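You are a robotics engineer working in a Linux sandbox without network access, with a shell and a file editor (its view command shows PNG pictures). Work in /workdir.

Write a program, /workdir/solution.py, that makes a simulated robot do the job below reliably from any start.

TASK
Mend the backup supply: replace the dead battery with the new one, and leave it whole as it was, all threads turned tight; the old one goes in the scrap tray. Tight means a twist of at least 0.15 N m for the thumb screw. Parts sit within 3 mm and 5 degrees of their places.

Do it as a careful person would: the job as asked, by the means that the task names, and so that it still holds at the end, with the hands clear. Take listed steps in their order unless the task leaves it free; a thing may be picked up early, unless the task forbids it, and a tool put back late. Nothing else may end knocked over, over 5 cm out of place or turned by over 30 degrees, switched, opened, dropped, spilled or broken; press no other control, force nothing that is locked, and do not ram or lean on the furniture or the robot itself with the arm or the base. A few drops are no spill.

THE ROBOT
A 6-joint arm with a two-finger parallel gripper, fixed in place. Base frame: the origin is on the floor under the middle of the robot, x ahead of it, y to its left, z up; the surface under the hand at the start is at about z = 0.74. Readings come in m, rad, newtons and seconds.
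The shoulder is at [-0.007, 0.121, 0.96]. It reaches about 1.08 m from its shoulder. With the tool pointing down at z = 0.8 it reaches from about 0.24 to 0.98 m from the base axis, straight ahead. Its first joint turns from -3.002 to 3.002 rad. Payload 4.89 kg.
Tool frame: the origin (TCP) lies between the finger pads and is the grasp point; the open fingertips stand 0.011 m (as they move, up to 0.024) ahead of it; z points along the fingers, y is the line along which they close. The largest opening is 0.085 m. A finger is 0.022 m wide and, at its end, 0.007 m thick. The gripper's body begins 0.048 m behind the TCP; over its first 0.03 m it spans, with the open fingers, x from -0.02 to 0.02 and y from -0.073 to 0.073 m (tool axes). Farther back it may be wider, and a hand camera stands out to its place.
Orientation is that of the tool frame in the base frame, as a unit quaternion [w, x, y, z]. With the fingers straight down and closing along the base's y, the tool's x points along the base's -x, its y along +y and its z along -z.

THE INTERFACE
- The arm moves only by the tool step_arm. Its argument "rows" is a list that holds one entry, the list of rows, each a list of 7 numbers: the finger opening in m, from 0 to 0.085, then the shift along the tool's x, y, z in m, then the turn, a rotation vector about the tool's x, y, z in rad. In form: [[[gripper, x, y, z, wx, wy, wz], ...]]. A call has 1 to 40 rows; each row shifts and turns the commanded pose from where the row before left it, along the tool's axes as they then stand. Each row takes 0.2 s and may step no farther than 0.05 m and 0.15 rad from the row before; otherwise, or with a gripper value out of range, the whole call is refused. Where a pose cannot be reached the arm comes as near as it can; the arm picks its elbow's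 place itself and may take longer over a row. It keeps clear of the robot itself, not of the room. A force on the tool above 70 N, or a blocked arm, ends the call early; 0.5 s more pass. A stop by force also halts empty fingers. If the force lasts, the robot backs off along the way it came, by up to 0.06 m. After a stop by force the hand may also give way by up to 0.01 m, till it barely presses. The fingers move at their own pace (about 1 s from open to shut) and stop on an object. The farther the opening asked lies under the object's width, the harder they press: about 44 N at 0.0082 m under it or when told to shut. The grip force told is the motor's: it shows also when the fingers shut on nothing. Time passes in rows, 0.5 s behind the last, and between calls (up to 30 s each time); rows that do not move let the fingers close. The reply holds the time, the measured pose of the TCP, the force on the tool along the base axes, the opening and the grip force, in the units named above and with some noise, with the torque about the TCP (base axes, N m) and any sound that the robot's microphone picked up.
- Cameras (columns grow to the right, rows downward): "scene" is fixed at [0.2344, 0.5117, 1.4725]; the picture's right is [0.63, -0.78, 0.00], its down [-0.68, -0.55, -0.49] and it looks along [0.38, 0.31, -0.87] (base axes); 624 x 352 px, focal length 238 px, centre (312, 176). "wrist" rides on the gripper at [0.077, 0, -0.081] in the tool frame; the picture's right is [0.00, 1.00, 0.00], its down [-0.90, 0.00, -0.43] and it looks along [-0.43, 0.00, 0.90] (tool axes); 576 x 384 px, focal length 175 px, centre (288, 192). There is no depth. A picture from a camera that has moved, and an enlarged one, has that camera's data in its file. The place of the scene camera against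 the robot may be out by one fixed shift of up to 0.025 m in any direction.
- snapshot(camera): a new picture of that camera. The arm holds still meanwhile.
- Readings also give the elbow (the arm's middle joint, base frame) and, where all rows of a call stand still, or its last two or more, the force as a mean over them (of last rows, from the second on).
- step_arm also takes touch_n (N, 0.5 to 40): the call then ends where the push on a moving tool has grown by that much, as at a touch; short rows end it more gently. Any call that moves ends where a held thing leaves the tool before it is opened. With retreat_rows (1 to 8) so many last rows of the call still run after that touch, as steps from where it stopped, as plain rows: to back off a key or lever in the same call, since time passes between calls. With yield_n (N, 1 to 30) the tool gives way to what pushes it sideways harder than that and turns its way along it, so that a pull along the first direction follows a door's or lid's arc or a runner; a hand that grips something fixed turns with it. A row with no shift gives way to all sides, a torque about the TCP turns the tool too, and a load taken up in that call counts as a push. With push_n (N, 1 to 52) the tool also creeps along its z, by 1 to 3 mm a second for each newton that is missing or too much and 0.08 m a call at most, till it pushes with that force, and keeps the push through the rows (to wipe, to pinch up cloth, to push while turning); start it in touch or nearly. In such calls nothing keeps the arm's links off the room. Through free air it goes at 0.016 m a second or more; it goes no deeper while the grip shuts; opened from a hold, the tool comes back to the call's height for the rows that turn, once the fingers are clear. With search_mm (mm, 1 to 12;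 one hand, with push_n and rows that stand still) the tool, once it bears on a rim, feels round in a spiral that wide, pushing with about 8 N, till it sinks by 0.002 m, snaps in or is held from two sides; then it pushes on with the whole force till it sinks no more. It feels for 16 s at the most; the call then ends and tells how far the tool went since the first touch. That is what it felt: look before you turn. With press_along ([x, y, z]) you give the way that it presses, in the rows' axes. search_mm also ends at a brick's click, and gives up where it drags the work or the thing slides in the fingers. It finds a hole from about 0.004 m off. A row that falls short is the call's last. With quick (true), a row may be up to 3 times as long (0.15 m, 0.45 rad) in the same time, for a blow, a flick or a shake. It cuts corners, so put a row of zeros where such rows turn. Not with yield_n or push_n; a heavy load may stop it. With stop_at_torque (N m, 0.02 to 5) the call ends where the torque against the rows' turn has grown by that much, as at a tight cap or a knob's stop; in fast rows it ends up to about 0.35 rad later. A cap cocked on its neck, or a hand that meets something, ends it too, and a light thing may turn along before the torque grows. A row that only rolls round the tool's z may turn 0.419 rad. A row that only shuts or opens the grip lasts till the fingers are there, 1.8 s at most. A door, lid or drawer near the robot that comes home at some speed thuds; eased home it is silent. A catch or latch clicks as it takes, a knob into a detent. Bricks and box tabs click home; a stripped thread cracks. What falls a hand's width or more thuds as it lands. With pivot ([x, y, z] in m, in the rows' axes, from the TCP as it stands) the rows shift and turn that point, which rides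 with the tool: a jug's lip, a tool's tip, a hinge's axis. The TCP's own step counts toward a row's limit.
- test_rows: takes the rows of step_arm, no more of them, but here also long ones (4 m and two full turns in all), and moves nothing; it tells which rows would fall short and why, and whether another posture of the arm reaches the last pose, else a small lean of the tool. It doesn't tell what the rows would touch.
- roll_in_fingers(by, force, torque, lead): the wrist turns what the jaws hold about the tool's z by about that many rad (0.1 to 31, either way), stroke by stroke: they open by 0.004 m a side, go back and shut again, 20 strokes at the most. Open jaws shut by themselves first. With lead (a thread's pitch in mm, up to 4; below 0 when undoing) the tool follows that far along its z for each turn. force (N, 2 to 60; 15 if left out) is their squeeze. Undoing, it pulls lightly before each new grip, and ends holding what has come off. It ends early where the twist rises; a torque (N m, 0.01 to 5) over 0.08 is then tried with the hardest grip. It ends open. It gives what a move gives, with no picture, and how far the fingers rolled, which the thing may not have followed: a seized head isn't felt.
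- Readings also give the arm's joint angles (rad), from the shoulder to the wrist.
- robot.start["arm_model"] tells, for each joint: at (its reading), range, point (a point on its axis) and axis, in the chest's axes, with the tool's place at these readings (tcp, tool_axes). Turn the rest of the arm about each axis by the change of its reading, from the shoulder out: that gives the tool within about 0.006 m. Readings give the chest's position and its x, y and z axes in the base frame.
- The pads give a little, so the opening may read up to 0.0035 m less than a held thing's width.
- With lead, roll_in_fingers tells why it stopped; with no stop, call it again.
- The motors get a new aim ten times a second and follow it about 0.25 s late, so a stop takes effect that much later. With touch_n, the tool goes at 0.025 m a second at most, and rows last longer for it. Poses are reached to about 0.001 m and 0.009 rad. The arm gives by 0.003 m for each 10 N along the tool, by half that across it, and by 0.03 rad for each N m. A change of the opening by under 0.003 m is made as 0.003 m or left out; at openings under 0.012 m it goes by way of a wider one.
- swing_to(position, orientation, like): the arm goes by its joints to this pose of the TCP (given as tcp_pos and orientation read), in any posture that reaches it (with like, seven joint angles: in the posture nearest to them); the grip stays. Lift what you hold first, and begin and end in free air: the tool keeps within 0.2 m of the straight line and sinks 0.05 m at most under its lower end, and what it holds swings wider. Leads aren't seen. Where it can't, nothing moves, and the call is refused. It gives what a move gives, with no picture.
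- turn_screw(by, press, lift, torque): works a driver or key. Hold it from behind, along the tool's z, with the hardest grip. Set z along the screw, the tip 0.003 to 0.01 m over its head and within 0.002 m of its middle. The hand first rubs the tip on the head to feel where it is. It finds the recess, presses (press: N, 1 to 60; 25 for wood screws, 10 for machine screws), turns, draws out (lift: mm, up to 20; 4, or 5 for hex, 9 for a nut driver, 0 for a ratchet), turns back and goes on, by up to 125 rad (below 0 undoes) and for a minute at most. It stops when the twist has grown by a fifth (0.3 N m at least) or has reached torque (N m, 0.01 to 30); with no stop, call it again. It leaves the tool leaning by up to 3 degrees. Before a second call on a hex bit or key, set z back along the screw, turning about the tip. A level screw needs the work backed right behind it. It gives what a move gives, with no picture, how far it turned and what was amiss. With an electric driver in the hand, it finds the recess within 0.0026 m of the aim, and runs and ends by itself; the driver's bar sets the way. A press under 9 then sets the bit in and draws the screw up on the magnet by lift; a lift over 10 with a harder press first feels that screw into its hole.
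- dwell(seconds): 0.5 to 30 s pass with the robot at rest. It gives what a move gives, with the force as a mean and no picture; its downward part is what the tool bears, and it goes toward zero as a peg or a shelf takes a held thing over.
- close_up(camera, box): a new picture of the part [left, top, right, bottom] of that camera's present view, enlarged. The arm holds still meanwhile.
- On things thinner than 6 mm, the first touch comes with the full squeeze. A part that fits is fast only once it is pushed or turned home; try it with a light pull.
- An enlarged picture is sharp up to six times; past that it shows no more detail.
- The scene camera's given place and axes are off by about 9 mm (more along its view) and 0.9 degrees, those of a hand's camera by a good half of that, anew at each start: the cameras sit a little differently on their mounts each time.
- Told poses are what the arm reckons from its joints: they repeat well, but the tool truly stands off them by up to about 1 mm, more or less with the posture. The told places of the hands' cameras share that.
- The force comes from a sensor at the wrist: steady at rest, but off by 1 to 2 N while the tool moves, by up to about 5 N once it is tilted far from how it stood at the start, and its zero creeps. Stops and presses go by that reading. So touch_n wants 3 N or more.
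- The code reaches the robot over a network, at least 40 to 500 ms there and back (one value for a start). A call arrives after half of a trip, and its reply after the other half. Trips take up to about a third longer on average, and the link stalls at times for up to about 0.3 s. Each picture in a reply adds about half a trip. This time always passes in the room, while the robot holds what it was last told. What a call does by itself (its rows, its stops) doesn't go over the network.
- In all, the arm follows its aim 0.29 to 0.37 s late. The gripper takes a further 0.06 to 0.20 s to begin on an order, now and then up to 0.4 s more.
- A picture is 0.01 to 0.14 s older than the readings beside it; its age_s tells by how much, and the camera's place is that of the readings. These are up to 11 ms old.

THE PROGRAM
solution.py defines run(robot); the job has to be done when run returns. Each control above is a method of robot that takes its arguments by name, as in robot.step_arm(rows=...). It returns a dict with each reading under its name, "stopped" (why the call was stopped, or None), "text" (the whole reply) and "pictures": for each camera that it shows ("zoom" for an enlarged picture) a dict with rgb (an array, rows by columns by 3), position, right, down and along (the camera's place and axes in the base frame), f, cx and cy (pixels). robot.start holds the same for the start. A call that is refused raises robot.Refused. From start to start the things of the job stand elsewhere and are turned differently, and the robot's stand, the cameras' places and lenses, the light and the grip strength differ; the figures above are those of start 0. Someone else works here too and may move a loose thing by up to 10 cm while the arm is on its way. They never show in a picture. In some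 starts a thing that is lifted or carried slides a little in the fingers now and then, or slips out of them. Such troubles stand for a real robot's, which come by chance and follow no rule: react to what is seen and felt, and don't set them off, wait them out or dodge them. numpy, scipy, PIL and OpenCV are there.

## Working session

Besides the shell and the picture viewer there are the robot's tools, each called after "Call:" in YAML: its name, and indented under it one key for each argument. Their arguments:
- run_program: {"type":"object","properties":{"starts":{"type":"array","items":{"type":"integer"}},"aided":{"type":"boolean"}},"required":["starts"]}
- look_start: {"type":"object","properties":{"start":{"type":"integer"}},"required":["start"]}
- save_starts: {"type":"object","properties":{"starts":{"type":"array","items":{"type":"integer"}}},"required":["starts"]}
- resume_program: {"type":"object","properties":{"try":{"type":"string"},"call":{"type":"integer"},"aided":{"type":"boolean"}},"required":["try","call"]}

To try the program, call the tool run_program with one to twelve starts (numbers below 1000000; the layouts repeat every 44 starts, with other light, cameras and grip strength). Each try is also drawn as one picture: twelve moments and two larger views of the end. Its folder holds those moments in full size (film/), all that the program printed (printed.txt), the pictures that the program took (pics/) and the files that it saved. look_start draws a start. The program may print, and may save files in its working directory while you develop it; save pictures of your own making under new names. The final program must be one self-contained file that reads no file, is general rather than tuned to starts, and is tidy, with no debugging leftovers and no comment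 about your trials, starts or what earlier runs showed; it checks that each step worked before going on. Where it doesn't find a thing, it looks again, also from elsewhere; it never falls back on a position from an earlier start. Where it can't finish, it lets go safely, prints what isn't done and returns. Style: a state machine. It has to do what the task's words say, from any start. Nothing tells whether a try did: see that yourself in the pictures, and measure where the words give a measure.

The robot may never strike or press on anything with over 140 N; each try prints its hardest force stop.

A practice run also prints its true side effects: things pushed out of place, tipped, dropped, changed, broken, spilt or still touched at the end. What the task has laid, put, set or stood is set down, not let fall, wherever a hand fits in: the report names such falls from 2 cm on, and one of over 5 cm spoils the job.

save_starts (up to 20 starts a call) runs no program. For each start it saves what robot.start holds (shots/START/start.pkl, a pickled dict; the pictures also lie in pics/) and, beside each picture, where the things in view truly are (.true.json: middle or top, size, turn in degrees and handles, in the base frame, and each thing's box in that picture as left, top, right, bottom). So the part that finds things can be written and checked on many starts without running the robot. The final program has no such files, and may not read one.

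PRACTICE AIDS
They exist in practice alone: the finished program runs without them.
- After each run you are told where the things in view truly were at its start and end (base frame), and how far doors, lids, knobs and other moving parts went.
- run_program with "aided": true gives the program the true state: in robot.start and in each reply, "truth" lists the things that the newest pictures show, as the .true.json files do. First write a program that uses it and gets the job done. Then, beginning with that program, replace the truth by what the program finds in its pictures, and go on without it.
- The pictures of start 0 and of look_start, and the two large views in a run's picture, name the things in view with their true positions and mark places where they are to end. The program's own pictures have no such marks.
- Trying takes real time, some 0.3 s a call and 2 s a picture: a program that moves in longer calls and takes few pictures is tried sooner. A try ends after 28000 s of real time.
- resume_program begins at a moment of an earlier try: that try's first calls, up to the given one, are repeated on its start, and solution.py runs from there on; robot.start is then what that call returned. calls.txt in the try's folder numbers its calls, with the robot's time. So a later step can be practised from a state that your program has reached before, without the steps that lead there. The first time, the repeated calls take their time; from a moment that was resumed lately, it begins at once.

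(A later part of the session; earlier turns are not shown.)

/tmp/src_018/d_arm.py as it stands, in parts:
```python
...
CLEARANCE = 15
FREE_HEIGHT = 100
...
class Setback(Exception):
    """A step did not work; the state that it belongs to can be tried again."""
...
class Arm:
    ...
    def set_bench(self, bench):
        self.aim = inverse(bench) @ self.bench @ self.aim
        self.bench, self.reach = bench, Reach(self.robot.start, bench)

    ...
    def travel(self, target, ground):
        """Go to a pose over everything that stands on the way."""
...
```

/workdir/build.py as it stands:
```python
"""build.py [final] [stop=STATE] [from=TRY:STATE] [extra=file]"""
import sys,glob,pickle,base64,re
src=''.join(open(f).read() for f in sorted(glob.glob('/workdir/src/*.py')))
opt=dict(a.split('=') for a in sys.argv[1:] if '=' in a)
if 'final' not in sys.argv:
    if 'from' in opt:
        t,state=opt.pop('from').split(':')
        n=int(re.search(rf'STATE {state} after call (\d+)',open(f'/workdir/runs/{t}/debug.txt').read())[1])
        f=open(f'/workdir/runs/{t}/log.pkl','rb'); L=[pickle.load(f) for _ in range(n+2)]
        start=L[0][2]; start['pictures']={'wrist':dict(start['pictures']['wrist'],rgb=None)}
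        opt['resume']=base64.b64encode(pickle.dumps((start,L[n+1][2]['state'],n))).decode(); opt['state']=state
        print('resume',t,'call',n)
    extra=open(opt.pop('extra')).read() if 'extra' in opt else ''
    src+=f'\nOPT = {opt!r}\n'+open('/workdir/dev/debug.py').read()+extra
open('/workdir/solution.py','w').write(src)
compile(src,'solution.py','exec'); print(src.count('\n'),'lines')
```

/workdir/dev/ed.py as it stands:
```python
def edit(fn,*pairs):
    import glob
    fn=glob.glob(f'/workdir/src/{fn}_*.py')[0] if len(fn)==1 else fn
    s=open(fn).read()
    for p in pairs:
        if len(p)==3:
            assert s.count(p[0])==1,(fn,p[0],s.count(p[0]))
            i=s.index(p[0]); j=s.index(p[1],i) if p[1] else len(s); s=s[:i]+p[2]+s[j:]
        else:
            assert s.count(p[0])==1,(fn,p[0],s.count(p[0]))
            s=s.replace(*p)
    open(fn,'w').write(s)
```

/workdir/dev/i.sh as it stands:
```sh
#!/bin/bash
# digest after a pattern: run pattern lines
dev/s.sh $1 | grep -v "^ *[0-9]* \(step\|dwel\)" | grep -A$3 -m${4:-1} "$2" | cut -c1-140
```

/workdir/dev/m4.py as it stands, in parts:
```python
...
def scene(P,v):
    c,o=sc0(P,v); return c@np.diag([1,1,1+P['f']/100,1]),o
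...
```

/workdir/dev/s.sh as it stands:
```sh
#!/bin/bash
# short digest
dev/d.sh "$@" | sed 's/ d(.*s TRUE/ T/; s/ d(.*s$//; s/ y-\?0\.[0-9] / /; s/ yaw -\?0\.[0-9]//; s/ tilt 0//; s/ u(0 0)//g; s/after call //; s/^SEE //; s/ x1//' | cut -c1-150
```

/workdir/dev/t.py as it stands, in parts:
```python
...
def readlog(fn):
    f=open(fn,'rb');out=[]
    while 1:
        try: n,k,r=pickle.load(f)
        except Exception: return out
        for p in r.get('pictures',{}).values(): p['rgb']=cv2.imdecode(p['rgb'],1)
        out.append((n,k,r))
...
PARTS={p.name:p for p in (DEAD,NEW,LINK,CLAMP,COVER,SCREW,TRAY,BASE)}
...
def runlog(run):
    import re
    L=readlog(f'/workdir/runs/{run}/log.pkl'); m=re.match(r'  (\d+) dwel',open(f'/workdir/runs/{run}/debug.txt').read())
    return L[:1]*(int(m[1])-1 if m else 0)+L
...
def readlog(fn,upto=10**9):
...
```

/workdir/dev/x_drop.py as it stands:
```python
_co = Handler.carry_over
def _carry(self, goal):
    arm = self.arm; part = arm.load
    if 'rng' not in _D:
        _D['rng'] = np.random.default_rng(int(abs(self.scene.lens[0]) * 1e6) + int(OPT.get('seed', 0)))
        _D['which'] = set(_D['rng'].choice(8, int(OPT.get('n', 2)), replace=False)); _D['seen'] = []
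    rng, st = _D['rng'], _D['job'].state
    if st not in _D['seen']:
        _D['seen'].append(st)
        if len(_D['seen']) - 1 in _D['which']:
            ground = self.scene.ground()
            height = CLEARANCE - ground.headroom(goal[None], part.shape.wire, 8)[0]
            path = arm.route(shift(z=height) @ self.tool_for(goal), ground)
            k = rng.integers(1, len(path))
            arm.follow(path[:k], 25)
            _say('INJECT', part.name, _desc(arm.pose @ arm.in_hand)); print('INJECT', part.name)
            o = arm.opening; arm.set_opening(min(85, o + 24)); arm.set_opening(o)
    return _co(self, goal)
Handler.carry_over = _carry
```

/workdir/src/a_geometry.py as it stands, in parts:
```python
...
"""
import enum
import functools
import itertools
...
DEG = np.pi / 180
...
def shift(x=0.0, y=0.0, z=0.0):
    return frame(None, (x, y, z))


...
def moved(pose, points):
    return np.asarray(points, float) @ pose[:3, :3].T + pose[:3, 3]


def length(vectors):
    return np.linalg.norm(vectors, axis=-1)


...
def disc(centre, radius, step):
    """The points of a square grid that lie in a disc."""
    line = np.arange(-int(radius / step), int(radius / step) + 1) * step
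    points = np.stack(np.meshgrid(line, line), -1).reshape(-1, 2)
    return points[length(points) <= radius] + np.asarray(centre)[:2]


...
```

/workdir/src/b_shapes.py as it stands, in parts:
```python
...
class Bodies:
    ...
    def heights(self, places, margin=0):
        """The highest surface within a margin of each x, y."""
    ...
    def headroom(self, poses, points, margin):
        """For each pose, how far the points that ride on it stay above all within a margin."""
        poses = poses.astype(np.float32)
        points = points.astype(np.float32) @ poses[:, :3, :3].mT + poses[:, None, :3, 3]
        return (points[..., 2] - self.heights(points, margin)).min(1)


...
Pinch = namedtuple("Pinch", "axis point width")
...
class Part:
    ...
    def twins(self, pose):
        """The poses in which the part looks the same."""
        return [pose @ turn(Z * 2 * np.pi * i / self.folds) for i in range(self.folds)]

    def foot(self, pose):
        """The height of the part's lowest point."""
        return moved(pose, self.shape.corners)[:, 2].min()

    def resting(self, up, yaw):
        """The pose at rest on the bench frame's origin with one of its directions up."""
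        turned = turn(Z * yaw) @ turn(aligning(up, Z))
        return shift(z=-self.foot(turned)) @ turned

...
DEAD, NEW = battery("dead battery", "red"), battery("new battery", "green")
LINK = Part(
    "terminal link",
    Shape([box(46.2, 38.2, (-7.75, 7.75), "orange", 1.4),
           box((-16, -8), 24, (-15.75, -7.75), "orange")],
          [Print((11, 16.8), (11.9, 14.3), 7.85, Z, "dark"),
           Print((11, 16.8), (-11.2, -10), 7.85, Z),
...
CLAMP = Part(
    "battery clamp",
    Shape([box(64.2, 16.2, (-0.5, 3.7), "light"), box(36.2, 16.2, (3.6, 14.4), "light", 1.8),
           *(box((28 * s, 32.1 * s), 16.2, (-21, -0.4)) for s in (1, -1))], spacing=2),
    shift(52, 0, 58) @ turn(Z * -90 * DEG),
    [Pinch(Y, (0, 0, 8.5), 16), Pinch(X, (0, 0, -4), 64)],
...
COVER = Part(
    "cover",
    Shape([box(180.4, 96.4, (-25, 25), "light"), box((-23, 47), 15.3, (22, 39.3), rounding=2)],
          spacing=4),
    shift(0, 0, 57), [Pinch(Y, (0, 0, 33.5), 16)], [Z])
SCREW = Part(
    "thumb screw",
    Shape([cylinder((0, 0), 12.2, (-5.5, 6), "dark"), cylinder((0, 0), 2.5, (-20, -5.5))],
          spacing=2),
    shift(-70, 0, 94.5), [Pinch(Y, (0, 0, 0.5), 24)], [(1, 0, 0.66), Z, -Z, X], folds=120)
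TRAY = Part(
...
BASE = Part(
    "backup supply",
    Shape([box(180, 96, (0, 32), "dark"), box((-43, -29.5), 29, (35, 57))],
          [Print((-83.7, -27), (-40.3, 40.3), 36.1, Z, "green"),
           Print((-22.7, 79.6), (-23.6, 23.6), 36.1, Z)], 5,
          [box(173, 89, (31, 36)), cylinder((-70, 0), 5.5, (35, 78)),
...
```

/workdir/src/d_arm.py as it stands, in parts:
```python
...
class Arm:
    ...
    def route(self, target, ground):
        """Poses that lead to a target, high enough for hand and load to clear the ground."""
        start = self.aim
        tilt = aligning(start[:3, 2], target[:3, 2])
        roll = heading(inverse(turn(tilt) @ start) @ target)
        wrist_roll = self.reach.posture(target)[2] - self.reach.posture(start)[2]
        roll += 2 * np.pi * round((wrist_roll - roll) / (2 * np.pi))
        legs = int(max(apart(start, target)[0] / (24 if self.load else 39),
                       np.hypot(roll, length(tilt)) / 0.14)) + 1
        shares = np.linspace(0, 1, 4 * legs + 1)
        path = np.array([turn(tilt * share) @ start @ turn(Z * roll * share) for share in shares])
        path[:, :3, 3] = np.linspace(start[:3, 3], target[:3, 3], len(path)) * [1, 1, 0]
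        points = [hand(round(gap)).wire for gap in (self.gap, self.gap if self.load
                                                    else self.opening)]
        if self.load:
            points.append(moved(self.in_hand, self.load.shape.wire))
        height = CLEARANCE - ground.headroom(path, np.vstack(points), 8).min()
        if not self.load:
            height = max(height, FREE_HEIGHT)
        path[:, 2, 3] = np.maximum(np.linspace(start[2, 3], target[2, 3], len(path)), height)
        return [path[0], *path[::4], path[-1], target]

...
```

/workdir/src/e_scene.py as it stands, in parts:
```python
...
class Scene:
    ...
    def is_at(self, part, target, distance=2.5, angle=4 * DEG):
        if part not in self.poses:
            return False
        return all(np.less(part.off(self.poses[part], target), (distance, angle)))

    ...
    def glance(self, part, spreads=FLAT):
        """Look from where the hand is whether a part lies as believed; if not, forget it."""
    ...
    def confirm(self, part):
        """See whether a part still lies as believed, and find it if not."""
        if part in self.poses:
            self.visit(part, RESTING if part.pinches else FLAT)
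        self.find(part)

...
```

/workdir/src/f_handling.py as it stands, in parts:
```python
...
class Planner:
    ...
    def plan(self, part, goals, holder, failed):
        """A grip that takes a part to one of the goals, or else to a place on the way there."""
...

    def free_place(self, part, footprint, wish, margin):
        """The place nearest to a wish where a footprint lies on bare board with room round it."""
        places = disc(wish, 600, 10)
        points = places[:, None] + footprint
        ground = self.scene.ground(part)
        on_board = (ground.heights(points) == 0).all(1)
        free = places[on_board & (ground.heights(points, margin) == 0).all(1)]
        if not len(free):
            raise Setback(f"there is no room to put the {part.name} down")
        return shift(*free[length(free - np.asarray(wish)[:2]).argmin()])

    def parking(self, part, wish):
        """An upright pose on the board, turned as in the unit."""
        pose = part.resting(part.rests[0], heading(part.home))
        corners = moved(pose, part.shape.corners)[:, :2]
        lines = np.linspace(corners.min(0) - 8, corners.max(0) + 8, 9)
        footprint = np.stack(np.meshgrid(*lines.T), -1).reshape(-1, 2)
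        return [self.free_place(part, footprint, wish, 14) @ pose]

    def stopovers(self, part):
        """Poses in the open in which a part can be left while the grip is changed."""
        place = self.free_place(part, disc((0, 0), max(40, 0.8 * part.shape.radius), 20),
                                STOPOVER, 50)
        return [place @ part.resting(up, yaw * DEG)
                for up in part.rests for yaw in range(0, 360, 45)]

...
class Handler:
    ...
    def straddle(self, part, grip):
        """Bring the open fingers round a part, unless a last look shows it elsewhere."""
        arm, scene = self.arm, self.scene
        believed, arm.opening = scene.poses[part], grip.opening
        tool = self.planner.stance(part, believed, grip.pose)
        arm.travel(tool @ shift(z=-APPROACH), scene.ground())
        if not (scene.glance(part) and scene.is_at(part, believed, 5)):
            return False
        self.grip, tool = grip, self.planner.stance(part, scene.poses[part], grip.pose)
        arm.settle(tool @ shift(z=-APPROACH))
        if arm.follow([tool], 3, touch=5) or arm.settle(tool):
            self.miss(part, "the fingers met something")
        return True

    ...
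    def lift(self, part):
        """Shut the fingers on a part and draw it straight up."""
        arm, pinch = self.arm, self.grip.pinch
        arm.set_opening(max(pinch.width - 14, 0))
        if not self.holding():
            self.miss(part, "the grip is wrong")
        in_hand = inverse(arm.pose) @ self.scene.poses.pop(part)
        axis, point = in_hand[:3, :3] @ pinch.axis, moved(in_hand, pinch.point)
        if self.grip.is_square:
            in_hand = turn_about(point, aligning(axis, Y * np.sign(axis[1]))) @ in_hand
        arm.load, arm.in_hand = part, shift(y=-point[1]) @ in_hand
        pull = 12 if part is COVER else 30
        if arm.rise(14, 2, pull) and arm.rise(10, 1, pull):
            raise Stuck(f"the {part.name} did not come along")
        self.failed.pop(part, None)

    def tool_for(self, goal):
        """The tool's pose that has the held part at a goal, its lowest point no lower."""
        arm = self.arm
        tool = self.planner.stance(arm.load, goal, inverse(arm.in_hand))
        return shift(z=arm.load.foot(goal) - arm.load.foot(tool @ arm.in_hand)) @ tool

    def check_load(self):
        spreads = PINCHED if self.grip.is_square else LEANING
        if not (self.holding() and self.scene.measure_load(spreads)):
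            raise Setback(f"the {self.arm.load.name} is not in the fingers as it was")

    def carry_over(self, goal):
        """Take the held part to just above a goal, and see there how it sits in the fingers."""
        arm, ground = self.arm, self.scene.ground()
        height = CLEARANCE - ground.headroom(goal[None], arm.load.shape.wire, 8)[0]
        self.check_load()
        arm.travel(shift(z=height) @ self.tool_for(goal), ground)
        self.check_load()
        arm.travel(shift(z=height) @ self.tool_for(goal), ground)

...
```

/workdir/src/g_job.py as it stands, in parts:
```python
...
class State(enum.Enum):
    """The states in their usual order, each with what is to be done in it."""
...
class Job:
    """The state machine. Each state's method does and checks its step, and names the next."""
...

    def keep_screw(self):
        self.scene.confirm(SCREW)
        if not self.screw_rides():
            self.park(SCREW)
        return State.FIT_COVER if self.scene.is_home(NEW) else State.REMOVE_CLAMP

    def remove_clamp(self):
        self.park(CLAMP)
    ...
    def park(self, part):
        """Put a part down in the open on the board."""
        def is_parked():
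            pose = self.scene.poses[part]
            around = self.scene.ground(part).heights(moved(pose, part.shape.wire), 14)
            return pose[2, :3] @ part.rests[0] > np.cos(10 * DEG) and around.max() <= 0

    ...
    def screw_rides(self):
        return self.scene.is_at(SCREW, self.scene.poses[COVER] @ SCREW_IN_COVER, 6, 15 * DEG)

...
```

View /workdir/runs/025_start45/film.png

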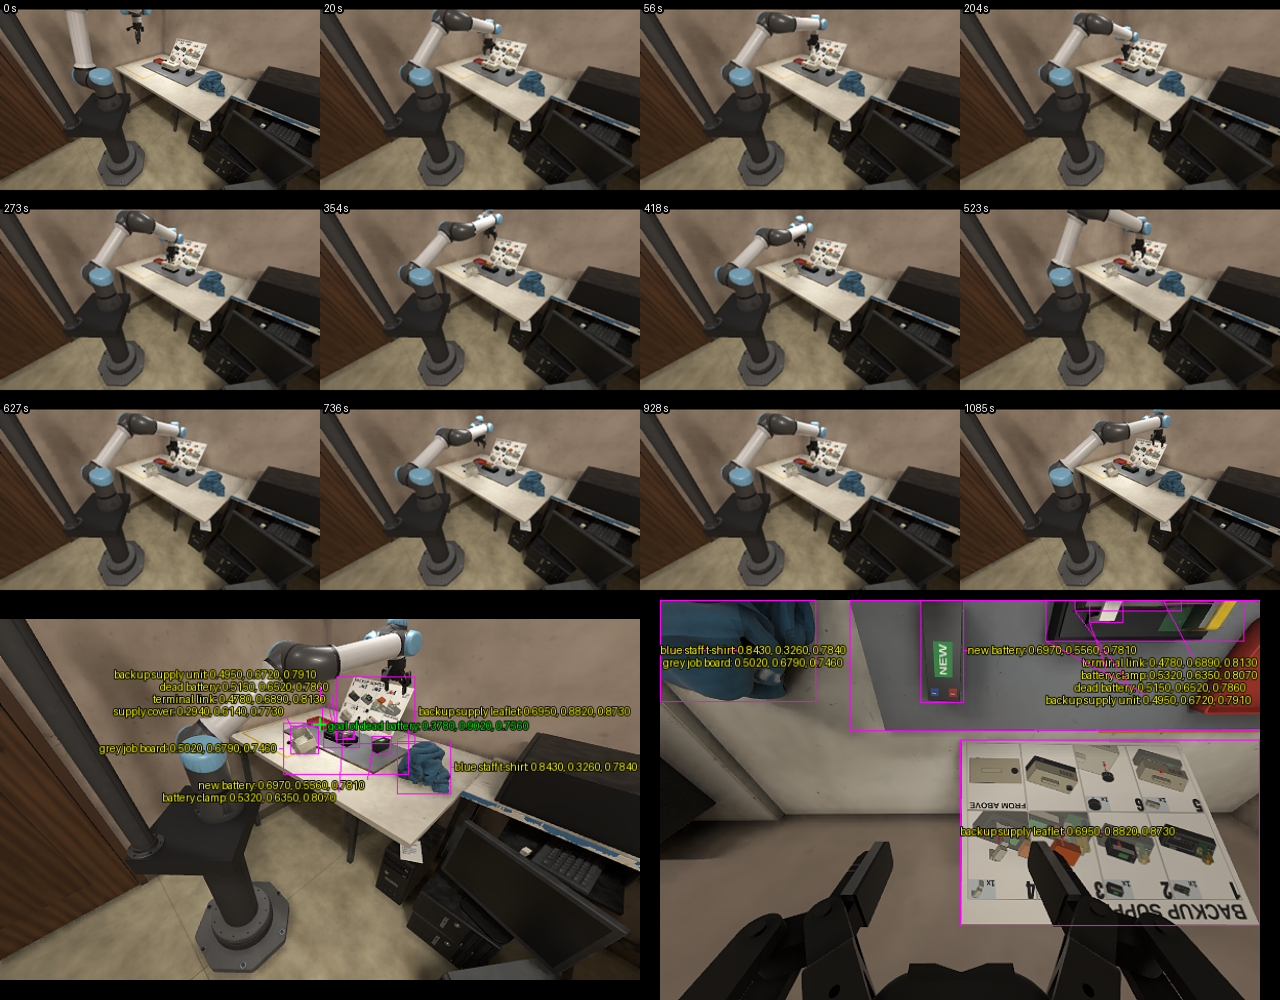

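```bash
cd /workdir && grep -v "^  " runs/025_start46/debug.txt | grep -A400 "STATE FIT_SCREW" | grep -v x2 | sed 's/ d(.*s TRUE/ T/; s/thumb screw//' | cut -c1-130 | sed -n '1,12p;46,60p'; grep "thumb" runs/025_start46/debug.txt | head -3 | cut -c1-170; dev/i.sh 025_start49 "INJECT dead" 200 | grep "PLAN\|INJ"
```

```text
STATE FIT_SCREW after call 261
SEE 264  x1 q=0.88 (173.5 -87.1 10.6) y0.5 u(80.6 -1.7 59.2) T (179.7 -88.8 8.7) yaw 74.0 tilt 54
PLAN  grip (11 0 19.6) y180.0 u(50 0 -86.6) open 42 goal (-69.7 0.1 94.5) y-0.1 u(0 0) 0.5s
SEE 266  x1 q=0.91 (176.9 -88.5 11.7) y-8.3 u(80.6 -1.7 59.2) T (179.7 -88.8 8.7) yaw 74.0 tilt 54
PLAN  grip (11 0 19.6) y-0.0 u(-50 0 -86.6) open 42 goal (-69.7 0.1 94.5) y-0.1 u(0 0) 0.5s
SEE 271  x1 q=0.83 (173.1 -88 11.6) y-0.7 u(80.6 -1.7 59.2) T (179.7 -88.8 8.7) yaw 74.0 tilt 54
PLAN  grip (9 0 16.1) y180.0 u(50 0 -86.6) open 42 goal (-69.7 0.1 94.5) y-0.1 u(0 0) 0.8s
SEE 273  x1 q=0.92 (176.4 -88.5 12) y-8.2 u(80.7 -1.8 59.1) T (179.7 -88.8 8.7) yaw 74.0 tilt 54
PLAN  grip (16.2 0 16.6) y-0.0 u(-50 0 -86.6) open 42 goal (-69.7 0.1 94.5) y-0.1 u(0 0) 0.4s
SEE 275  x1 q=0.67 (173 -88 12) y-2.1 u(83.5 0 55.1) T (179.7 -88.8 8.7) yaw 74.0 tilt 54
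PLAN  grip (9 0 16.1) y180.0 u(50 0 -86.6) open 42 goal (-69.7 0.1 94.5) y-0.1 u(0 0) 0.7s
SEE 279  x1 q=0.97 (176.6 -88.3 12.2) y-9.1 u(83.5 0.1 55) T (179.7 -88.8 8.7) yaw 74.0 tilt 54
SEE 319  x1 q=0.72 (173.4 -88.1 13.2) y-1.3 u(83.4 -0.1 55.2) T (179.7 -88.8 8.7) yaw 74.0 tilt 54
SETBACK the  does not come to lie as it should
SEE 321 cover x1 q=0.93 (0 0 57.2) y-0.2 u(0 0) T (0.8 -0.6 64.7) yaw 0.0 tilt 0
STATE FIT_SCREW after call 321
SEE 323  x1 q=0.86 (173.4 -87.2 10.2) y-5.4 u(80.2 3.2 59.6) T (179.7 -88.8 8.7) yaw 74.0 tilt 54
PLAN  grip (11 0 19.6) y180.0 u(50 0 -86.6) open 42 goal (-70 0.2 94.5) y-0.2 u(0 0) 0.4s
SEE 325  x1 q=0.76 (177.1 -87.4 11.3) y3.7 u(80.2 3.3 59.6) T (179.7 -88.8 8.7) yaw 74.0 tilt 54
PLAN  grip (7.5 0 21.2) y-0.0 u(-34.2 0 -94) open 42 goal (-70 0.2 94.5) y-0.2 u(0 0) 0.7s
SEE 327  x1 q=0.82 (173.2 -88 11.3) y-6.1 u(80.2 3.3 59.6) T (179.7 -88.8 8.7) yaw 74.0 tilt 54
PLAN  grip (11 0 19.6) y180.0 u(50 0 -86.6) open 42 goal (-70 0.2 94.5) y-0.2 u(0 0) 0.4s
SEE 329  x1 q=0.90 (176.3 -88.1 12.2) y-6.4 u(80.2 3.4 59.6) T (179.7 -88.8 8.7) yaw 74.0 tilt 54
SEE 334  x1 q=0.93 (174.5 -87.5 27.2) y-7.0 u(81.7 5 57.5) T (180.4 -88.1 21.7) yaw 73.0 tilt 53
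SEE 336  x1 q=0.91 (-70.7 0.8 116.6) y-0.4 u(0.5 -0.4) T (-70.7 0.1 108.7) yaw 68.0 tilt 2
SEE 342  x1 q=1.00 (-69.7 0.2 93.6) y-3.4 u(-0.4 0.2) T (-69.2 0.1 86.7) yaw 68.0 tilt 0
SEE 344 cover x1 q=0.95 (0 0.2 57) y-0.2 u(0 0) T (0.8 -0.6 64.7) yaw 0.0 tilt 0
SEE 87 thumb screw x1 q=0.91 (-295.5 -70.8 65.4) y-4.8 u(-1.6 3.9) d(-5 -6.2 6.6) a(2.3 0.8 -4.8) 0.8s TRUE (-292.6 -67.9 52.7) yaw 111.0 tilt 31
PLAN thumb screw grip (11.6 0 14.3) y0.0 u(-64.3 0 -76.6) open 42 goal (170 -90 13.2) y0.0 u(83.5 0 55.1) 0.1s
SEE 89 thumb screw x1 q=0.28 (-276.4 -69.1 65.3) y7.6 u(0 0) d(19.1 1.7 -0.1) a(0 0 12.5) 0.9s TRUE (-292.6 -67.9 52.7) yaw 111.0 tilt 31
INJECT dead battery (26.9 0.4 119.4) u(0 -0.3)
PLAN dead battery grip (-3 0 30.6) open 61 goal (-227.7 79.7 30.5) y0.1 0.5s
PLAN new battery grip (-3 0 30.6) open 61 goal (28.3 -0.1 31) y0.0 0.3s
PLAN terminal link grip (0 0 17.8) open 56 goal (-23.6 0 64.7) y-0.0 0.1s
INJECT terminal link (-28.5 -35.3 88.5) u(-8.8 -0.3)
PLAN terminal link grip (0 0 -19.8) y180.0 open 56 goal (190 -70 7.8) y135.0 3.0s
PLAN terminal link grip (-15 0 -14.6) u(-86.6 0 50) open 56 goal (190 -70 23.1) y0.0 u(-100 0 0) 2.4s
PLAN terminal link grip (-8.4 0 15.5) y180.0 u(-50 0 -86.6) open 56 goal (-23.8 0 64.7) 0.1s
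PLAN battery clamp grip (0 0 26.8) open 34 goal (52.5 0.4 58) y-90.0 0.1s
PLAN cover grip (0 0 51.8) open 34 goal (0.3 0.1 57) y-0.0 0.0s
```

```bash
cd /workdir && cat dev/moves.py | head -30; grep -l "left the tool" runs/0{17,18,19,25}_*/debug.txt; for r in runs/01[789]_* runs/025*; do grep "SEE.*new battery" $r/debug.txt | sed -n 's/.*TRUE (\([-0-9.]*\) \([-0-9.]*\) 2[6-9].*/\1 \2/p' | awk '{printf "%d,%d\n",$1/4,$2/4}' | uniq | wc -l; done | tr '\n' ' '
```

```text
exec(open('/workdir/dev/t.py').read())
for run in sys.argv[1:]:
    f=open(f'/workdir/runs/{run}/log.pkl','rb'); i=-1; last={}
    import re
    m=re.match(r'  (\d+) dwel',open(f'/workdir/runs/{run}/debug.txt').read()); i+=int(m[1])-1 if m else 0
    while 1:
        try: n,k,r=pickle.load(f)
        except Exception: break
        i+=1
        for t in (r.get('truth') or []) if r.get('pictures') else []:
            if t['name'] in('backup supply unit','grey job board','scrap tray'):
                v=np.r_[np.array(t['centre'])*1000,t['yaw']]
                if t['name'] not in last: last[t['name']]=(v,v)
                elif np.abs(v-last[t['name']][1]).max()>.5:
                    d=v-last[t['name']][0]; print(run,i,t['name'],np.round(moved(turn(Z*45*DEG),d[:3]),1),d[3]); last[t['name']]=(last[t['name']][0],v)
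runs/017_start15/debug.txt
runs/018_start15/debug.txt
runs/018_start4/debug.txt
1 2 1 1 1 1 2 1 1 1 1 1 2 1 1 1 1 2 1 1 1 1 1 1 1 1 1 1 
```

```bash
cd /workdir && cat > /tmp/j.py <<'EOF'
exec(open('/workdir/dev/t.py').read())
import os
for d in sorted(glob.glob('/workdir/runs/01[789]_*')):
    L=readlog(d+'/log.pkl'); last={}; held=set()
    for i,(n,k,r) in enumerate(L):
        ld=r.get('state',{}).get('load')
        if ld: held|={nm for nm in last if ld in nm}
        for t in (r.get('truth') or []) if r.get('pictures') else []:
            if 'centre' not in t or 'screw' in t['name']: continue
            v=np.array(t['centre'])*1000; nm=t['name']
            if nm in last and nm not in held and length(v-last[nm][1])>4: print(os.path.basename(d),last[nm][0],i,nm,(v-last[nm][1]).round())
            last[nm]=(i,v)
            if not(ld and ld in nm): held.discard(nm)
EOF
python /tmp/j.py; for r in 017_start15 018_start15 018_start4; do grep -B3 -m1 "left the tool" runs/$r/debug.txt | cut -c1-150; done
```

```text
SEE 180 cover x1 q=0.85 (-220.6 -79.1 24.8) y0.2 u(0 0) d(-0.2 -0.1 0) a(0 0 0) 0.4s TRUE (-219.5 -77.9 31.9) yaw 0.1 tilt 0
  181 step12T5 t=558.7 (-220.3 -79.5 77.3) y0.5 u(0.2 -0.1) F(-0.4 0.4 0.8) gap=34.4/0.1
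  182 step3 t=560.6 (-220.2 -79.6 77.5) y0.5 u(0.2 -0.1) F(0.4 -0.5 1.4) gap=16.0/33.6
  183 step9T12 t=563.0 (-220.2 -79.3 90.9) y0.5 u(0.2 -0.1) F(-0.2 0.5 -0.8) gap=2.3/0.1 stopped in row 9: the held thing left the tool; the commanded
  82 step3 t=341.5 (-24.3 0.7 82.7) y-0.2 u(-0.3 0.3) F(0.2 1.8 0.4) gap=38.0/33.9
  83 step9T30 t=344.0 (-24.5 -0.7 96.2) y-0.2 u(-0.3 0.3) F(-0.4 -0.4 -1.2) gap=38.0/33.8 heard: pop
SEE 84 terminal link x1 q=0.92 (-23.8 -1.5 79.4) y0.0 u(-0.2 -0.1) d(0.8 -0.7 0.9) a(0.1 0.1 0.2) 0.8s TRUE (-23.8 -0.6 73.8) yaw 0.0 tilt 0
  85 step12 t=348.5 (-36.4 -104.4 44.6) y-0.1 u(-24.5 0.1 -97) F(-0.1 0.8 -0.1) gap=24.4/0.1 stopped in row 12: the held thing left the tool; the comm
  161 step3 t=535.5 (-220.3 -79.7 83.5) y0.1 u(0.1 4.5 -99.9) F(0.2 0.6 2.2) gap=16.0/31.6
  162 step9T12 t=538.2 (-220.6 -79.8 96.4) y0.1 u(0.1 4.5 -99.9) F(-0.1 0.1 -1.8) gap=16.0/31.8
SEE 163 cover x1 q=0.86 (-219.6 -82.2 37.9) y-0.2 u(1 -8.9) d(1.3 -0.1 -6.5) a(-2.5 -0.7 -0.3) 0.5s TRUE (-218.9 -80.1 43.5) yaw 0.0 tilt 0
  164 step19 t=541.2 (-179.7 -65.5 179.1) y0.1 u(0 3) F(0.3 0.4 0.2) gap=1.7/0.1 stopped in row 7: the held thing left the tool; the commanded pose is
```

```bash
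cd /workdir && cat > /tmp/e7.py <<'EOF'
exec(open('/workdir/dev/ed.py').read())
edit('d',('''        """Poses that lead to a target, high enough for hand and load to clear the ground."""
''','''        """Poses that lead to a target clear of the ground; a load is kept as low as it can be."""
'''),
('''        height = CLEARANCE - ground.headroom(path''','''        return [path[0]''','''        needs = CLEARANCE - ground.headroom(path, np.vstack(points), 8)
        if self.load:
            ways = length(path[:, None, :2, 3] - path[:, :2, 3])
            path[:, 2, 3] = (needs - np.maximum(ways - 15, 0)).max(1)
        else:
            path[:, 2, 3] = np.maximum(np.linspace(start[2, 3], target[2, 3], len(path)),
                                       max(needs.max(), FREE_HEIGHT))
'''))
edit('f',('''    def free_place(self''','''    def parking(''','''    def free_place(self, part, footprint, wish, margins):
        """The place nearest to a wish where a footprint lies on bare board with room round it."""
        places = disc(wish, 600, 10)
        points = places[:, None] + footprint
        ground = self.scene.ground(part)
        on_board = (ground.heights(points) == 0).all(1)
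        for margin in margins:
            free = places[on_board & (ground.heights(points, margin) == 0).all(1)]
            if len(free):
                return shift(*free[length(free - wish).argmin()])
        raise Setback(f"there is no room to put the {part.name} down")

'''),
('footprint, wish, 14) @ pose]','footprint, wish, [16]) @ pose]'),
('STOPOVER, 50)','STOPOVER, [50, 35, 20, 10])'),
('''        if not (scene.glance(part) and scene.is_at(part, believed, 5)):
''','''        if not (scene.glance(part) and scene.is_at(part, believed, 6, 6 / part.shape.radius)):
'''),
('''        self.failed.pop(part, None)
''','''        self.failed.pop(part, None)
        self.check_load()
        if moved(arm.in_hand, pinch.point)[2] > point[2] + 4:
            raise Setback(f"the {part.name} has slid towards the fingertips")
'''),
('''        self.check_load()
        arm.travel(shift(z=height) @ self.tool_for(goal), ground)
        self.check_load()
''','''        arm.travel(shift(z=height) @ self.tool_for(goal), ground)
        self.check_load()
'''))
edit('g',('''    def keep_screw(self):''','''        return State.FIT_COVER if''','''    def keep_screw(self):
        """A screw that has left the cover's hole must not lie in the way."""
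        with contextlib.suppress(Missing):
            self.scene.confirm(SCREW)
            if not self.screw_rides() and SCREW.foot(self.scene.poses[SCREW]) > 2:
                self.park(SCREW)
'''),
('part.shape.wire), 14)','part.shape.wire), 12)'))
edit('a',('import enum\n','import contextlib\nimport enum\n'))
EOF
python /tmp/e7.py; cat > /tmp/p1.py <<'EOF'
exec(open('/workdir/dev/t.py').read())
L=runlog(sys.argv[1]); st=L[130][2]['state']
class R: start=L[0][2]; Refused=Exception
job=Job(R); job.arm.set_bench(st['bench'])
for part in (SCREW,CLAMP,LINK,NEW):
  for up in part.rests:
    out=[]
    for yaw in (10,100,190,280):
        job.scene.poses={PARTS[k]:T for k,T in st['poses'].items()}
        if part is SCREW: job.scene.poses[COVER]=COVER.home
        if part is not NEW: job.scene.poses[NEW]=NEW.home
        job.scene.poses[part]=shift(170,20)@part.resting(up,yaw*DEG); n=0
        try:
            while n<6:
                n+=1; p=job.planner.plan(part,part.twins(part.home),BASE,[])
                if p.holder: break
                job.scene.poses[part]=p.goal
                if part is SCREW: out.append(str(p.goal[2,:3].round(1)))
            out.append(n)
        except Setback as e: out.append(str(e)[:16])
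    print(part.name,up.round(1),*out)
EOF
python /tmp/p1.py 019_start12
```

```text
thumb screw [0.8 0.  0.6] [ 0. -0.  1.] 2 1 1 1
thumb screw [0. 0. 1.] 1 1 1 1
thumb screw [-0. -0. -1.] no grip turns th no grip turns th no grip turns th no grip turns th
thumb screw [1. 0. 0.] [0.8 0.  0.6] 2 [ 0. -0.  1.] 2 1 [0.8 0.  0.6] 2
battery clamp [0. 0. 1.] 1 1 1 1
battery clamp [-0. -0. -1.] 3 3 3 3
battery clamp [1. 0. 0.] 2 2 2 2
battery clamp [-1. -0. -0.] 2 2 2 2
battery clamp [0. 1. 0.] 2 2 2 3
battery clamp [-0. -1. -0.] 2 3 2 2
terminal link [-0.2  0.   1. ] 1 1 1 1
terminal link [-0. -0. -1.] 2 3 2 3
terminal link [1. 0. 0.] 2 2 1 2
terminal link [-1. -0. -0.] 1 2 2 2
terminal link [0. 1. 0.] 2 2 2 2
terminal link [-0. -1. -0.] 2 2 2 2
new battery [0. 0. 1.] 1 1 1 1
new battery [-0. -0. -1.] 2 2 2 2
new battery [1. 0. 0.] 2 2 2 2
new battery [-1. -0. -0.] 2 2 2 2
new battery [0. 1. 0.] 2 2 2 2
new battery [-0. -1. -0.] 2 2 2 2
```

```bash
cd /workdir && cat > /tmp/e8.py <<'EOF'
exec(open('/workdir/dev/ed.py').read())
edit('b',('''    shift(-70, 0, 94.5), [Pinch(Y, (0, 0, 0.5), 24)], [(1, 0, 0.66), Z, -Z, X], folds=120)''',
'''    shift(-70, 0, 94.5), [Pinch(Y, (0, 0, 0.5), 24), Pinch(Y, (0, 0, -2.5), 24)],
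    [(1, 0, 0.7), Z, -Z, X], folds=120)'''))
EOF
python /tmp/e8.py; sed -i 's/for part in (SCREW,CLAMP,LINK,NEW)/for part in (SCREW,)/' /tmp/p1.py; python /tmp/p1.py 019_start12; python /tmp/p1.py 019_start16; python build.py extra=dev/x_drop.py cap=1700 seed=1
```

```text
thumb screw [0.8 0.  0.6] [ 0. -0.  1.] 2 1 1 1
thumb screw [0. 0. 1.] 1 1 1 1
thumb screw [-0. -0. -1.] [1. 0. 0.] 2 [1. 0. 0.] [0.8 0.  0.6] 3 [ 0.  0. -1.] [1. 0. 0.] 3 [1. 0. 0.] [0.8 0.  0.6] 3
thumb screw [1. 0. 0.] [0.8 0.  0.6] 2 [0.8 0.  0.6] 2 1 [0.8 0.  0.6] 2
thumb screw [0.8 0.  0.6] [ 0. -0.  1.] 2 1 1 [ 0. -0.  1.] 2
thumb screw [0. 0. 1.] 1 1 1 1
thumb screw [-0. -0. -1.] [1. 0. 0.] [0.8 0.  0.6] 3 [ 0.  0. -1.] [1. 0. 0.] 3 [ 0.  0. -1.] [1. 0. 0.] 3 [1. 0. 0.] [0.8 0.  0.6] 3
thumb screw [1. 0. 0.] [0.8 0.  0.6] 2 [0.8 0.  0.6] 2 [0.8 0.  0.6] 2 [0.8 0.  0.6] 2
1800 lines
```

```bash
cd /workdir && python build.py extra=dev/x_drop.py cap=1700 seed=1 n=3
```

```text
1800 lines
```

Call:
run_program:
  starts: [50,51,52,53,54,55,56]
  aided: true

```text
start 50: the program ran to its end; ended at 1702 s after 545 calls; force stops 0; side effects: none; picture: runs/026_start50/film.png
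truly, at the start (base frame, m): new battery middle [0.647, 0.429, 0.781], turned -174.0 degrees; supply cover middle [0.46, 0.566, 0.816], turned -45.0 degrees; thumb screw middle [0.41, 0.615, 0.835], turned -45.0 degrees; ups scrap top [0.343, 0.795, 0.756], turned -45.0 degrees
truly, at the end (base frame, m): new battery middle [0.647, 0.43, 0.781], turned -173.0 degrees; supply cover middle [0.259, 0.676, 0.784], turned -45.0 degrees; terminal link middle [0.374, 0.533, 0.761], turned -42.0 degrees; battery clamp middle [0.435, 0.442, 0.769], turned -45.0 degrees; thumb screw middle [0.209, 0.725, 0.803], turned 78.0 degrees; dead battery middle [0.344, 0.796, 0.785], turned -45.0 degrees; ups scrap top [0.343, 0.796, 0.756], turned -45.0 degrees; backup supply unit middle [0.46, 0.566, 0.791], turned -45.0 degrees; grey job board middle [0.467, 0.573, 0.746], turned -45.0 degrees; backup supply leaflet middle [0.708, 0.731, 0.873], turned -46.0 degrees; scrap tray middle [0.343, 0.796, 0.767], turned -45.0 degrees
INJECT battery clamp
Setback while trying to take the clamp off: the battery clamp is not in the fingers as it was.
INJECT terminal link
Setback while trying to take the terminal link off: the terminal link is not in the fingers as it was.
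INJECT new battery
Setback while trying to put the new battery in: the new battery is not in the fingers as it was.
Setback while trying to put the new battery in: the grip is wrong at the new battery.
Setback while trying to put the new battery in: the new battery does not come to lie as it should.
Setback while trying to put the new battery in: the new battery does not come to lie as it should.
Setback while trying to put the new battery in: the new battery does not come to lie as it should.
TIME CAP

start 51: the program ran to its end; ended at 644 s after 204 calls; force stops 0; side effects: ups dead was dropped, not set down; picture: runs/026_start51/film.png
truly, at the start (base frame, m): new battery middle [0.796, 0.379, 0.781], turned -91.0 degrees; supply cover middle [0.601, 0.566, 0.816], turned -45.0 degrees; thumb screw middle [0.552, 0.615, 0.835], turned -45.0 degrees; ups scrap top [0.484, 0.795, 0.756], turned -45.0 degrees
truly, at the end (base frame, m): new battery middle [0.796, 0.379, 0.781], turned -91.0 degrees; supply cover middle [0.4, 0.675, 0.784], turned -45.0 degrees; terminal link middle [0.498, 0.52, 0.761], turned -45.0 degrees; battery clamp middle [0.576, 0.442, 0.769], turned -45.0 degrees; thumb screw middle [0.35, 0.725, 0.803], turned 84.0 degrees; dead battery middle [0.545, 0.677, 0.781], turned -148.0 degrees; ups scrap top [0.484, 0.795, 0.756], turned -45.0 degrees; backup supply unit middle [0.601, 0.566, 0.791], turned -45.0 degrees; grey job board middle [0.608, 0.573, 0.746], turned -45.0 degrees; backup supply leaflet middle [0.777, 0.804, 0.873], turned -44.0 degrees; scrap tray middle [0.484, 0.795, 0.767], turned -45.0 degrees
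INJECT cover
Setback while trying to take the cover off: the cover is not in the fingers as it was.
INJECT dead battery
Setback while trying to put the dead battery in the scrap tray: the dead battery is not in the fingers as it was.
Setback while trying to put the dead battery in the scrap tray: the fingers cannot get at the dead battery.
Setback while trying to put the dead battery in the scrap tray: the fingers cannot get at the dead battery.
Setback while trying to put the dead battery in the scrap tray: the fingers cannot get at the dead battery.
Setback while trying to put the dead battery in the scrap tray: the fingers cannot get at the dead battery.
Setback while trying to put the dead battery in the scrap tray: the fingers cannot get at the dead battery.
Not done: put the dead battery in the scrap tray; put the new battery in; push the terminal link home; push the clamp home; put the cover on; set the thumb screw on its thread; tighten the thumb screw; check the finished work.

start 52: the program ran to its end; ended at 936 s after 266 calls; force stops 0; side effects: none; picture: runs/026_start52/film.png
truly, at the start (base frame, m): new battery middle [0.886, 0.438, 0.781], turned -19.0 degrees; supply cover middle [0.636, 0.53, 0.816], turned -45.0 degrees; thumb screw middle [0.587, 0.58, 0.835], turned -45.0 degrees; ups scrap top [0.52, 0.76, 0.756], turned -45.0 degrees; backup supply unit middle [0.636, 0.53, 0.791], turned -45.0 degrees
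truly, at the end (base frame, m): supply cover middle [0.636, 0.53, 0.817], turned -45.0 degrees; thumb screw middle [0.586, 0.579, 0.835], turned -47.0 degrees; dead battery middle [0.52, 0.76, 0.785], turned -45.0 degrees; ups scrap top [0.52, 0.76, 0.756], turned -45.0 degrees; backup supply unit middle [0.636, 0.53, 0.791], turned -45.0 degrees; grey job board middle [0.644, 0.537, 0.746], turned -45.0 degrees; scrap tray middle [0.52, 0.76, 0.767], turned -45.0 degrees; backup supply leaflet middle [0.838, 0.732, 0.873], turned -45.0 degrees
INJECT battery clamp
Setback while trying to take the clamp off: the battery clamp is not in the fingers as it was.
INJECT terminal link
Setback while trying to take the terminal link off: the terminal link is not in the fingers as it was.
INJECT cover
Setback while trying to put the cover on: the cover is not in the fingers as it was.
The supply is mended.

start 53: the program ran to its end; ended at 1205 s after 335 calls; force stops 0; side effects: ups screw on the floor; picture: runs/026_start53/film.png
truly, at the start (base frame, m): new battery middle [0.727, 0.451, 0.781], turned 116.0 degrees; supply cover middle [0.46, 0.566, 0.816], turned -45.0 degrees; thumb screw middle [0.41, 0.615, 0.835], turned -45.0 degrees; ups scrap top [0.343, 0.795, 0.756], turned -45.0 degrees
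truly, at the end (base frame, m): new battery middle [0.727, 0.451, 0.781], turned 116.0 degrees; supply cover middle [0.282, 0.482, 0.772], turned -68.0 degrees; terminal link middle [0.442, 0.583, 0.813], turned -45.0 degrees; battery clamp middle [0.496, 0.529, 0.807], turned -45.0 degrees; dead battery middle [0.479, 0.546, 0.786], turned -45.0 degrees; ups scrap top [0.343, 0.796, 0.756], turned -45.0 degrees; backup supply leaflet middle [0.689, 0.739, 0.873], turned -44.0 degrees; backup supply unit middle [0.459, 0.566, 0.791], turned -45.0 degrees; blue staff t-shirt middle [0.808, 0.22, 0.784], its own corners (two of the hem, then the upper outer ends) [[0.747, 0.148, 0.743], [0.802, 0.241, 0.742], [0.842, 0.072, 0.752], [0.717, 0.214, 0.741]], the middle of its top edge [0.908, 0.275, 0.745], 12% lying open; grey job board middle [0.467, 0.573, 0.746], turned -45.0 degrees
INJECT cover
Setback while trying to take the cover off: the cover is not in the fingers as it was.
Setback while trying to take the cover off: the cover is not to be found.
Setback while trying to take the cover off: the cover is not to be found.
Setback while trying to take the cover off: the cover is not to be found.
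Setback while trying to take the cover off: the cover is not to be found.
Setback while trying to take the cover off: the cover is not to be found.
Not done: take the cover off; see that the thumb screw is safe; take the clamp off; take the terminal link off; put the dead battery in the scrap tray; put the new battery in; push the terminal link home; push the clamp home; put the cover on; set the thumb screw on its thread; tighten the thumb screw; check the finished work.

start 54: the program ran to its end; ended at 1708 s after 522 calls; force stops 0; side effects: none; picture: runs/026_start54/film.png
truly, at the start (base frame, m): new battery middle [0.838, 0.431, 0.781], turned -72.0 degrees; supply cover middle [0.565, 0.531, 0.816], turned -45.0 degrees; thumb screw middle [0.516, 0.58, 0.835], turned -45.0 degrees; ups scrap top [0.449, 0.76, 0.756], turned -45.0 degrees; backup supply unit middle [0.565, 0.531, 0.791], turned -45.0 degrees; grey job board middle [0.573, 0.538, 0.746], turned -45.0 degrees
truly, at the end (base frame, m): new battery middle [0.79, 0.449, 0.781], turned -66.0 degrees; supply cover middle [0.365, 0.639, 0.784], turned -45.0 degrees; terminal link middle [0.48, 0.497, 0.761], turned -45.0 degrees; battery clamp middle [0.54, 0.406, 0.769], turned -45.0 degrees; thumb screw middle [0.315, 0.689, 0.803], turned 47.0 degrees; dead battery middle [0.449, 0.76, 0.785], turned -45.0 degrees; ups scrap top [0.449, 0.76, 0.756], turned -45.0 degrees; backup supply unit middle [0.565, 0.531, 0.791], turned -45.0 degrees; grey job board middle [0.573, 0.538, 0.746], turned -45.0 degrees; scrap tray middle [0.449, 0.76, 0.767], turned -45.0 degrees; backup supply leaflet middle [0.767, 0.732, 0.873], turned -45.0 degrees
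INJECT terminal link
Setback while trying to take the terminal link off: the terminal link is not in the fingers as it was.
INJECT new battery
Setback while trying to put the new battery in: the new battery is not in the fingers as it was.
Setback while trying to put the new battery in: the grip is wrong at the new battery.
Setback while trying to put the new battery in: the new battery does not come to lie as it should.
Setback while trying to put the new battery in: the new battery does not come to lie as it should.
Setback while trying to put the new battery in: the new battery does not come to lie as it should.
TIME CAP

start 55: the program ran to its end; ended at 1705 s after 515 calls; force stops 0; side effects: none; picture: runs/026_start55/film.png
truly, at the start (base frame, m): new battery middle [0.727, 0.421, 0.781], turned 26.0 degrees; supply cover middle [0.53, 0.566, 0.816], turned -45.0 degrees; thumb screw middle [0.481, 0.615, 0.835], turned -45.0 degrees; ups scrap top [0.413, 0.796, 0.756], turned -45.0 degrees; blue staff t-shirt middle [0.878, 0.22, 0.784], its own corners (two of the hem, then the upper outer ends) [[0.818, 0.149, 0.743], [0.873, 0.241, 0.742], [0.912, 0.072, 0.752], [0.788, 0.214, 0.741]], the middle of its top edge [0.978, 0.276, 0.745], 12% lying open
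truly, at the end (base frame, m): new battery middle [0.708, 0.433, 0.781], turned 20.0 degrees; supply cover middle [0.33, 0.676, 0.784], turned -45.0 degrees; terminal link middle [0.427, 0.521, 0.761], turned -45.0 degrees; battery clamp middle [0.506, 0.442, 0.769], turned -45.0 degrees; thumb screw middle [0.28, 0.725, 0.803], turned 46.0 degrees; dead battery middle [0.415, 0.796, 0.785], turned -45.0 degrees; ups scrap top [0.413, 0.796, 0.756], turned -45.0 degrees; backup supply unit middle [0.53, 0.566, 0.791], turned -45.0 degrees; grey job board middle [0.537, 0.573, 0.746], turned -45.0 degrees; scrap tray middle [0.413, 0.796, 0.767], turned -45.0 degrees; backup supply leaflet middle [0.738, 0.769, 0.873], turned -43.0 degrees
INJECT terminal link
Setback while trying to take the terminal link off: the terminal link is not in the fingers as it was.
INJECT new battery
Setback while trying to put the new battery in: the new battery is not in the fingers as it was.
Setback while trying to put the new battery in: the new battery does not come to lie as it should.
Setback while trying to put the new battery in: the new battery does not come to lie as it should.
Setback while trying to put the new battery in: the grip is wrong at the new battery.
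Setback while trying to put the new battery in: the new battery does not come to lie as it should.
TIME CAP

start 56: the program ran to its end; ended at 1701 s after 527 calls; force stops 0; side effects: none; picture: runs/026_start56/film.png
truly, at the start (base frame, m): new battery middle [0.823, 0.368, 0.781], turned 42.0 degrees; supply cover middle [0.566, 0.53, 0.816], turned -45.0 degrees; thumb screw middle [0.516, 0.58, 0.835], turned -45.0 degrees; ups scrap top [0.449, 0.76, 0.756], turned -45.0 degrees; backup supply unit middle [0.566, 0.53, 0.791], turned -45.0 degrees; scrap tray middle [0.449, 0.76, 0.767], turned -45.0 degrees; grey job board middle [0.573, 0.537, 0.746], turned -45.0 degrees
truly, at the end (base frame, m): new battery middle [0.684, 0.454, 0.773], turned -125.0 degrees; supply cover middle [0.364, 0.64, 0.784], turned -45.0 degrees; terminal link middle [0.462, 0.485, 0.761], turned -45.0 degrees; battery clamp middle [0.541, 0.406, 0.769], turned -45.0 degrees; dead battery middle [0.449, 0.761, 0.785], turned -45.0 degrees; ups scrap top [0.449, 0.76, 0.756], turned -45.0 degrees; backup supply unit middle [0.566, 0.53, 0.791], turned -45.0 degrees; grey job board middle [0.573, 0.537, 0.746], turned -45.0 degrees; scrap tray middle [0.449, 0.76, 0.767], turned -45.0 degrees; backup supply leaflet middle [0.744, 0.756, 0.873], turned -45.0 degrees
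INJECT dead battery
Setback while trying to put the dead battery in the scrap tray: the dead battery is not in the fingers as it was.
INJECT new battery
Setback while trying to put the new battery in: the new battery is not in the fingers as it was.
Setback while trying to put the new battery in: the grip is wrong at the new battery.
Setback while trying to put the new battery in: the new battery does not come to lie as it should.
Setback while trying to put the new battery in: the new battery does not come to lie as it should.
Setback while trying to put the new battery in: the new battery does not come to lie as it should.
TIME CAP
```

```bash
cd /workdir; dev/i.sh 026_start54 "INJECT new" 34 | sed 's/new battery//' | cut -c1-125
```

```text
INJECT  (223.8 100.9 41.8) y-22.0 u(0.2 0.8)
SETBACK the  is not in the fingers as it was
142 backup supply q=0.93 (0 0 1.1) u(0 0.2) T (-1.9 0.1 37.5)
STATE FIT_BATTERY 142
146  x2 q=0.19 (13.5 -23.3 76.4) u(4 -0.1) T (215.1 101.4 27.5) yaw -21.0
146  x2 q=0.26 (6.5 0 21) y-1.8 u(18.4 11.6) T (215.1 101.4 27.5) yaw -21.0
150  x2 q=0.60 (11.5 -22.7 70.6) y179.9 u(-1.5 99.8 -6.2) T (215.1 101.4 27.5) yaw -21.0
150  x2 q=0.35 (7.1 -20.8 80.4) u(-2 -99.9 4.3) T (215.1 101.4 27.5) yaw -21.0
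150  x2 q=0.44 (4.6 -17.5 64.5) y179.7 u(-2.9 -89.7 -44.1) T (215.1 101.4 27.5) yaw -21.0
150  x2 q=0.51 (7.6 -24.5 79.1) u(0.9 100 -1.9) T (215.1 101.4 27.5) yaw -21.0
154  x2 q=0.61 (9.3 -29 99.4) u(0.6 3.5) T (215.1 101.4 27.5) yaw -21.0
154  x2 q=0.63 (19.7 -26.5 96.8) y-179.9 u(2.1 5.4 -99.8) T (215.1 101.4 27.5) yaw -21.0
154  x2 q=0.17 (2.5 -26.2 91.7) u(-26.9 5.4) T (215.1 101.4 27.5) yaw -21.0
154  x2 q=0.19 (20.6 -26.4 96.7) y179.9 u(-1.7 -5.3) T (215.1 101.4 27.5) yaw -21.0
PLAN  grip (-8.1 0 -14) y-180.0 u(50 0 86.6) open 61 goal (190 -70 48.6) y-45.0 u(-100 0 0) 2.7s
156  q=0.28 (16.3 -19.1 96.8) y176.4 u(2.2 5.2 -99.8) T (215.1 101.4 27.5) yaw -21.0
160  x2 q=0.57 (21.5 -28.3 94.8) y-179.8 u(3.7 15.2 -98.8) T (215.1 101.4 27.5) yaw -21.0
164  x2 q=0.57 (25.3 -27.2 98.5) y-180.0 u(-0.4 6.5 -99.8) T (215.1 101.4 27.5) yaw -21.0
164  x2 q=0.60 (24.9 -29.8 101) u(-1.3 2.8) T (215.1 101.4 27.5) yaw -21.0
164  x2 q=0.18 (17 -29.1 100.3) y-179.9 u(0.9 0) T (215.1 101.4 27.5) yaw -21.0
164  x2 q=0.18 (14.7 -27.2 98.3) u(1.8 6.5) T (215.1 101.4 27.5) yaw -21.0
164  x2 q=0.27 (24.4 -3 22.7) y1.0 u(-6.1 3.2) T (215.1 101.4 27.5) yaw -21.0
PLAN  grip (-8.1 0 -14) y-180.0 u(50 0 86.6) open 61 goal (190 -70 48.6) y-45.0 u(-100 0 0) 1.8s
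166  q=0.22 (15.7 -30.7 98.4) y179.7 u(-0.2 6.2 -99.8) T (215.1 101.4 27.5) yaw -21.0
170  x2 q=0.59 (17.8 -29.9 95.8) y-179.2 u(8.9 11.5 -98.9) T (215.1 101.4 27.5) yaw -21.0
174  x2 q=0.58 (13.3 -27 98) y180.0 u(-0.5 9.3 -99.6) T (215.1 101.4 27.5) yaw -21.0
174  x2 q=0.60 (12.2 -29.5 100.2) u(-0.4 -0.6) T (215.1 101.4 27.5) yaw -21.0
174  x2 q=0.18 (12.6 -30.3 101.1) y180.0 u(-0.6 2.3) T (215.1 101.4 27.5) yaw -21.0
174  x2 q=0.20 (12.2 -29.4 100.1) u(-1.1 0.5) T (215.1 101.4 27.5) yaw -21.0
174  x2 q=0.26 (24.7 -3 22) u(-6.1 3.1) T (215.1 101.4 27.5) yaw -21.0
178  x2 q=0.66 (22.8 -23.4 67.9) y-180.0 u(0.1 99.8 -5.5) T (215.1 101.4 27.5) yaw -21.0
178  x2 q=0.41 (22.8 -23.4 67.9) u(0 -99.8 -5.5) T (215.1 101.4 27.5) yaw -21.0
178  x2 q=0.48 (9.9 -25.1 77.4) y-179.9 u(0.9 -99.7 -7.1) T (215.1 101.4 27.5) yaw -21.0
178  x2 q=0.58 (20 -20.4 63.8) u(-1.4 99.8 -6.5) T (215.1 101.4 27.5) yaw -21.0
PLAN  grip (9.4 11.2 0) y140.0 u(0 -100 0) open 70 goal (190 -70 48.6) y135.0 u(100 0 0) 1.6s
```

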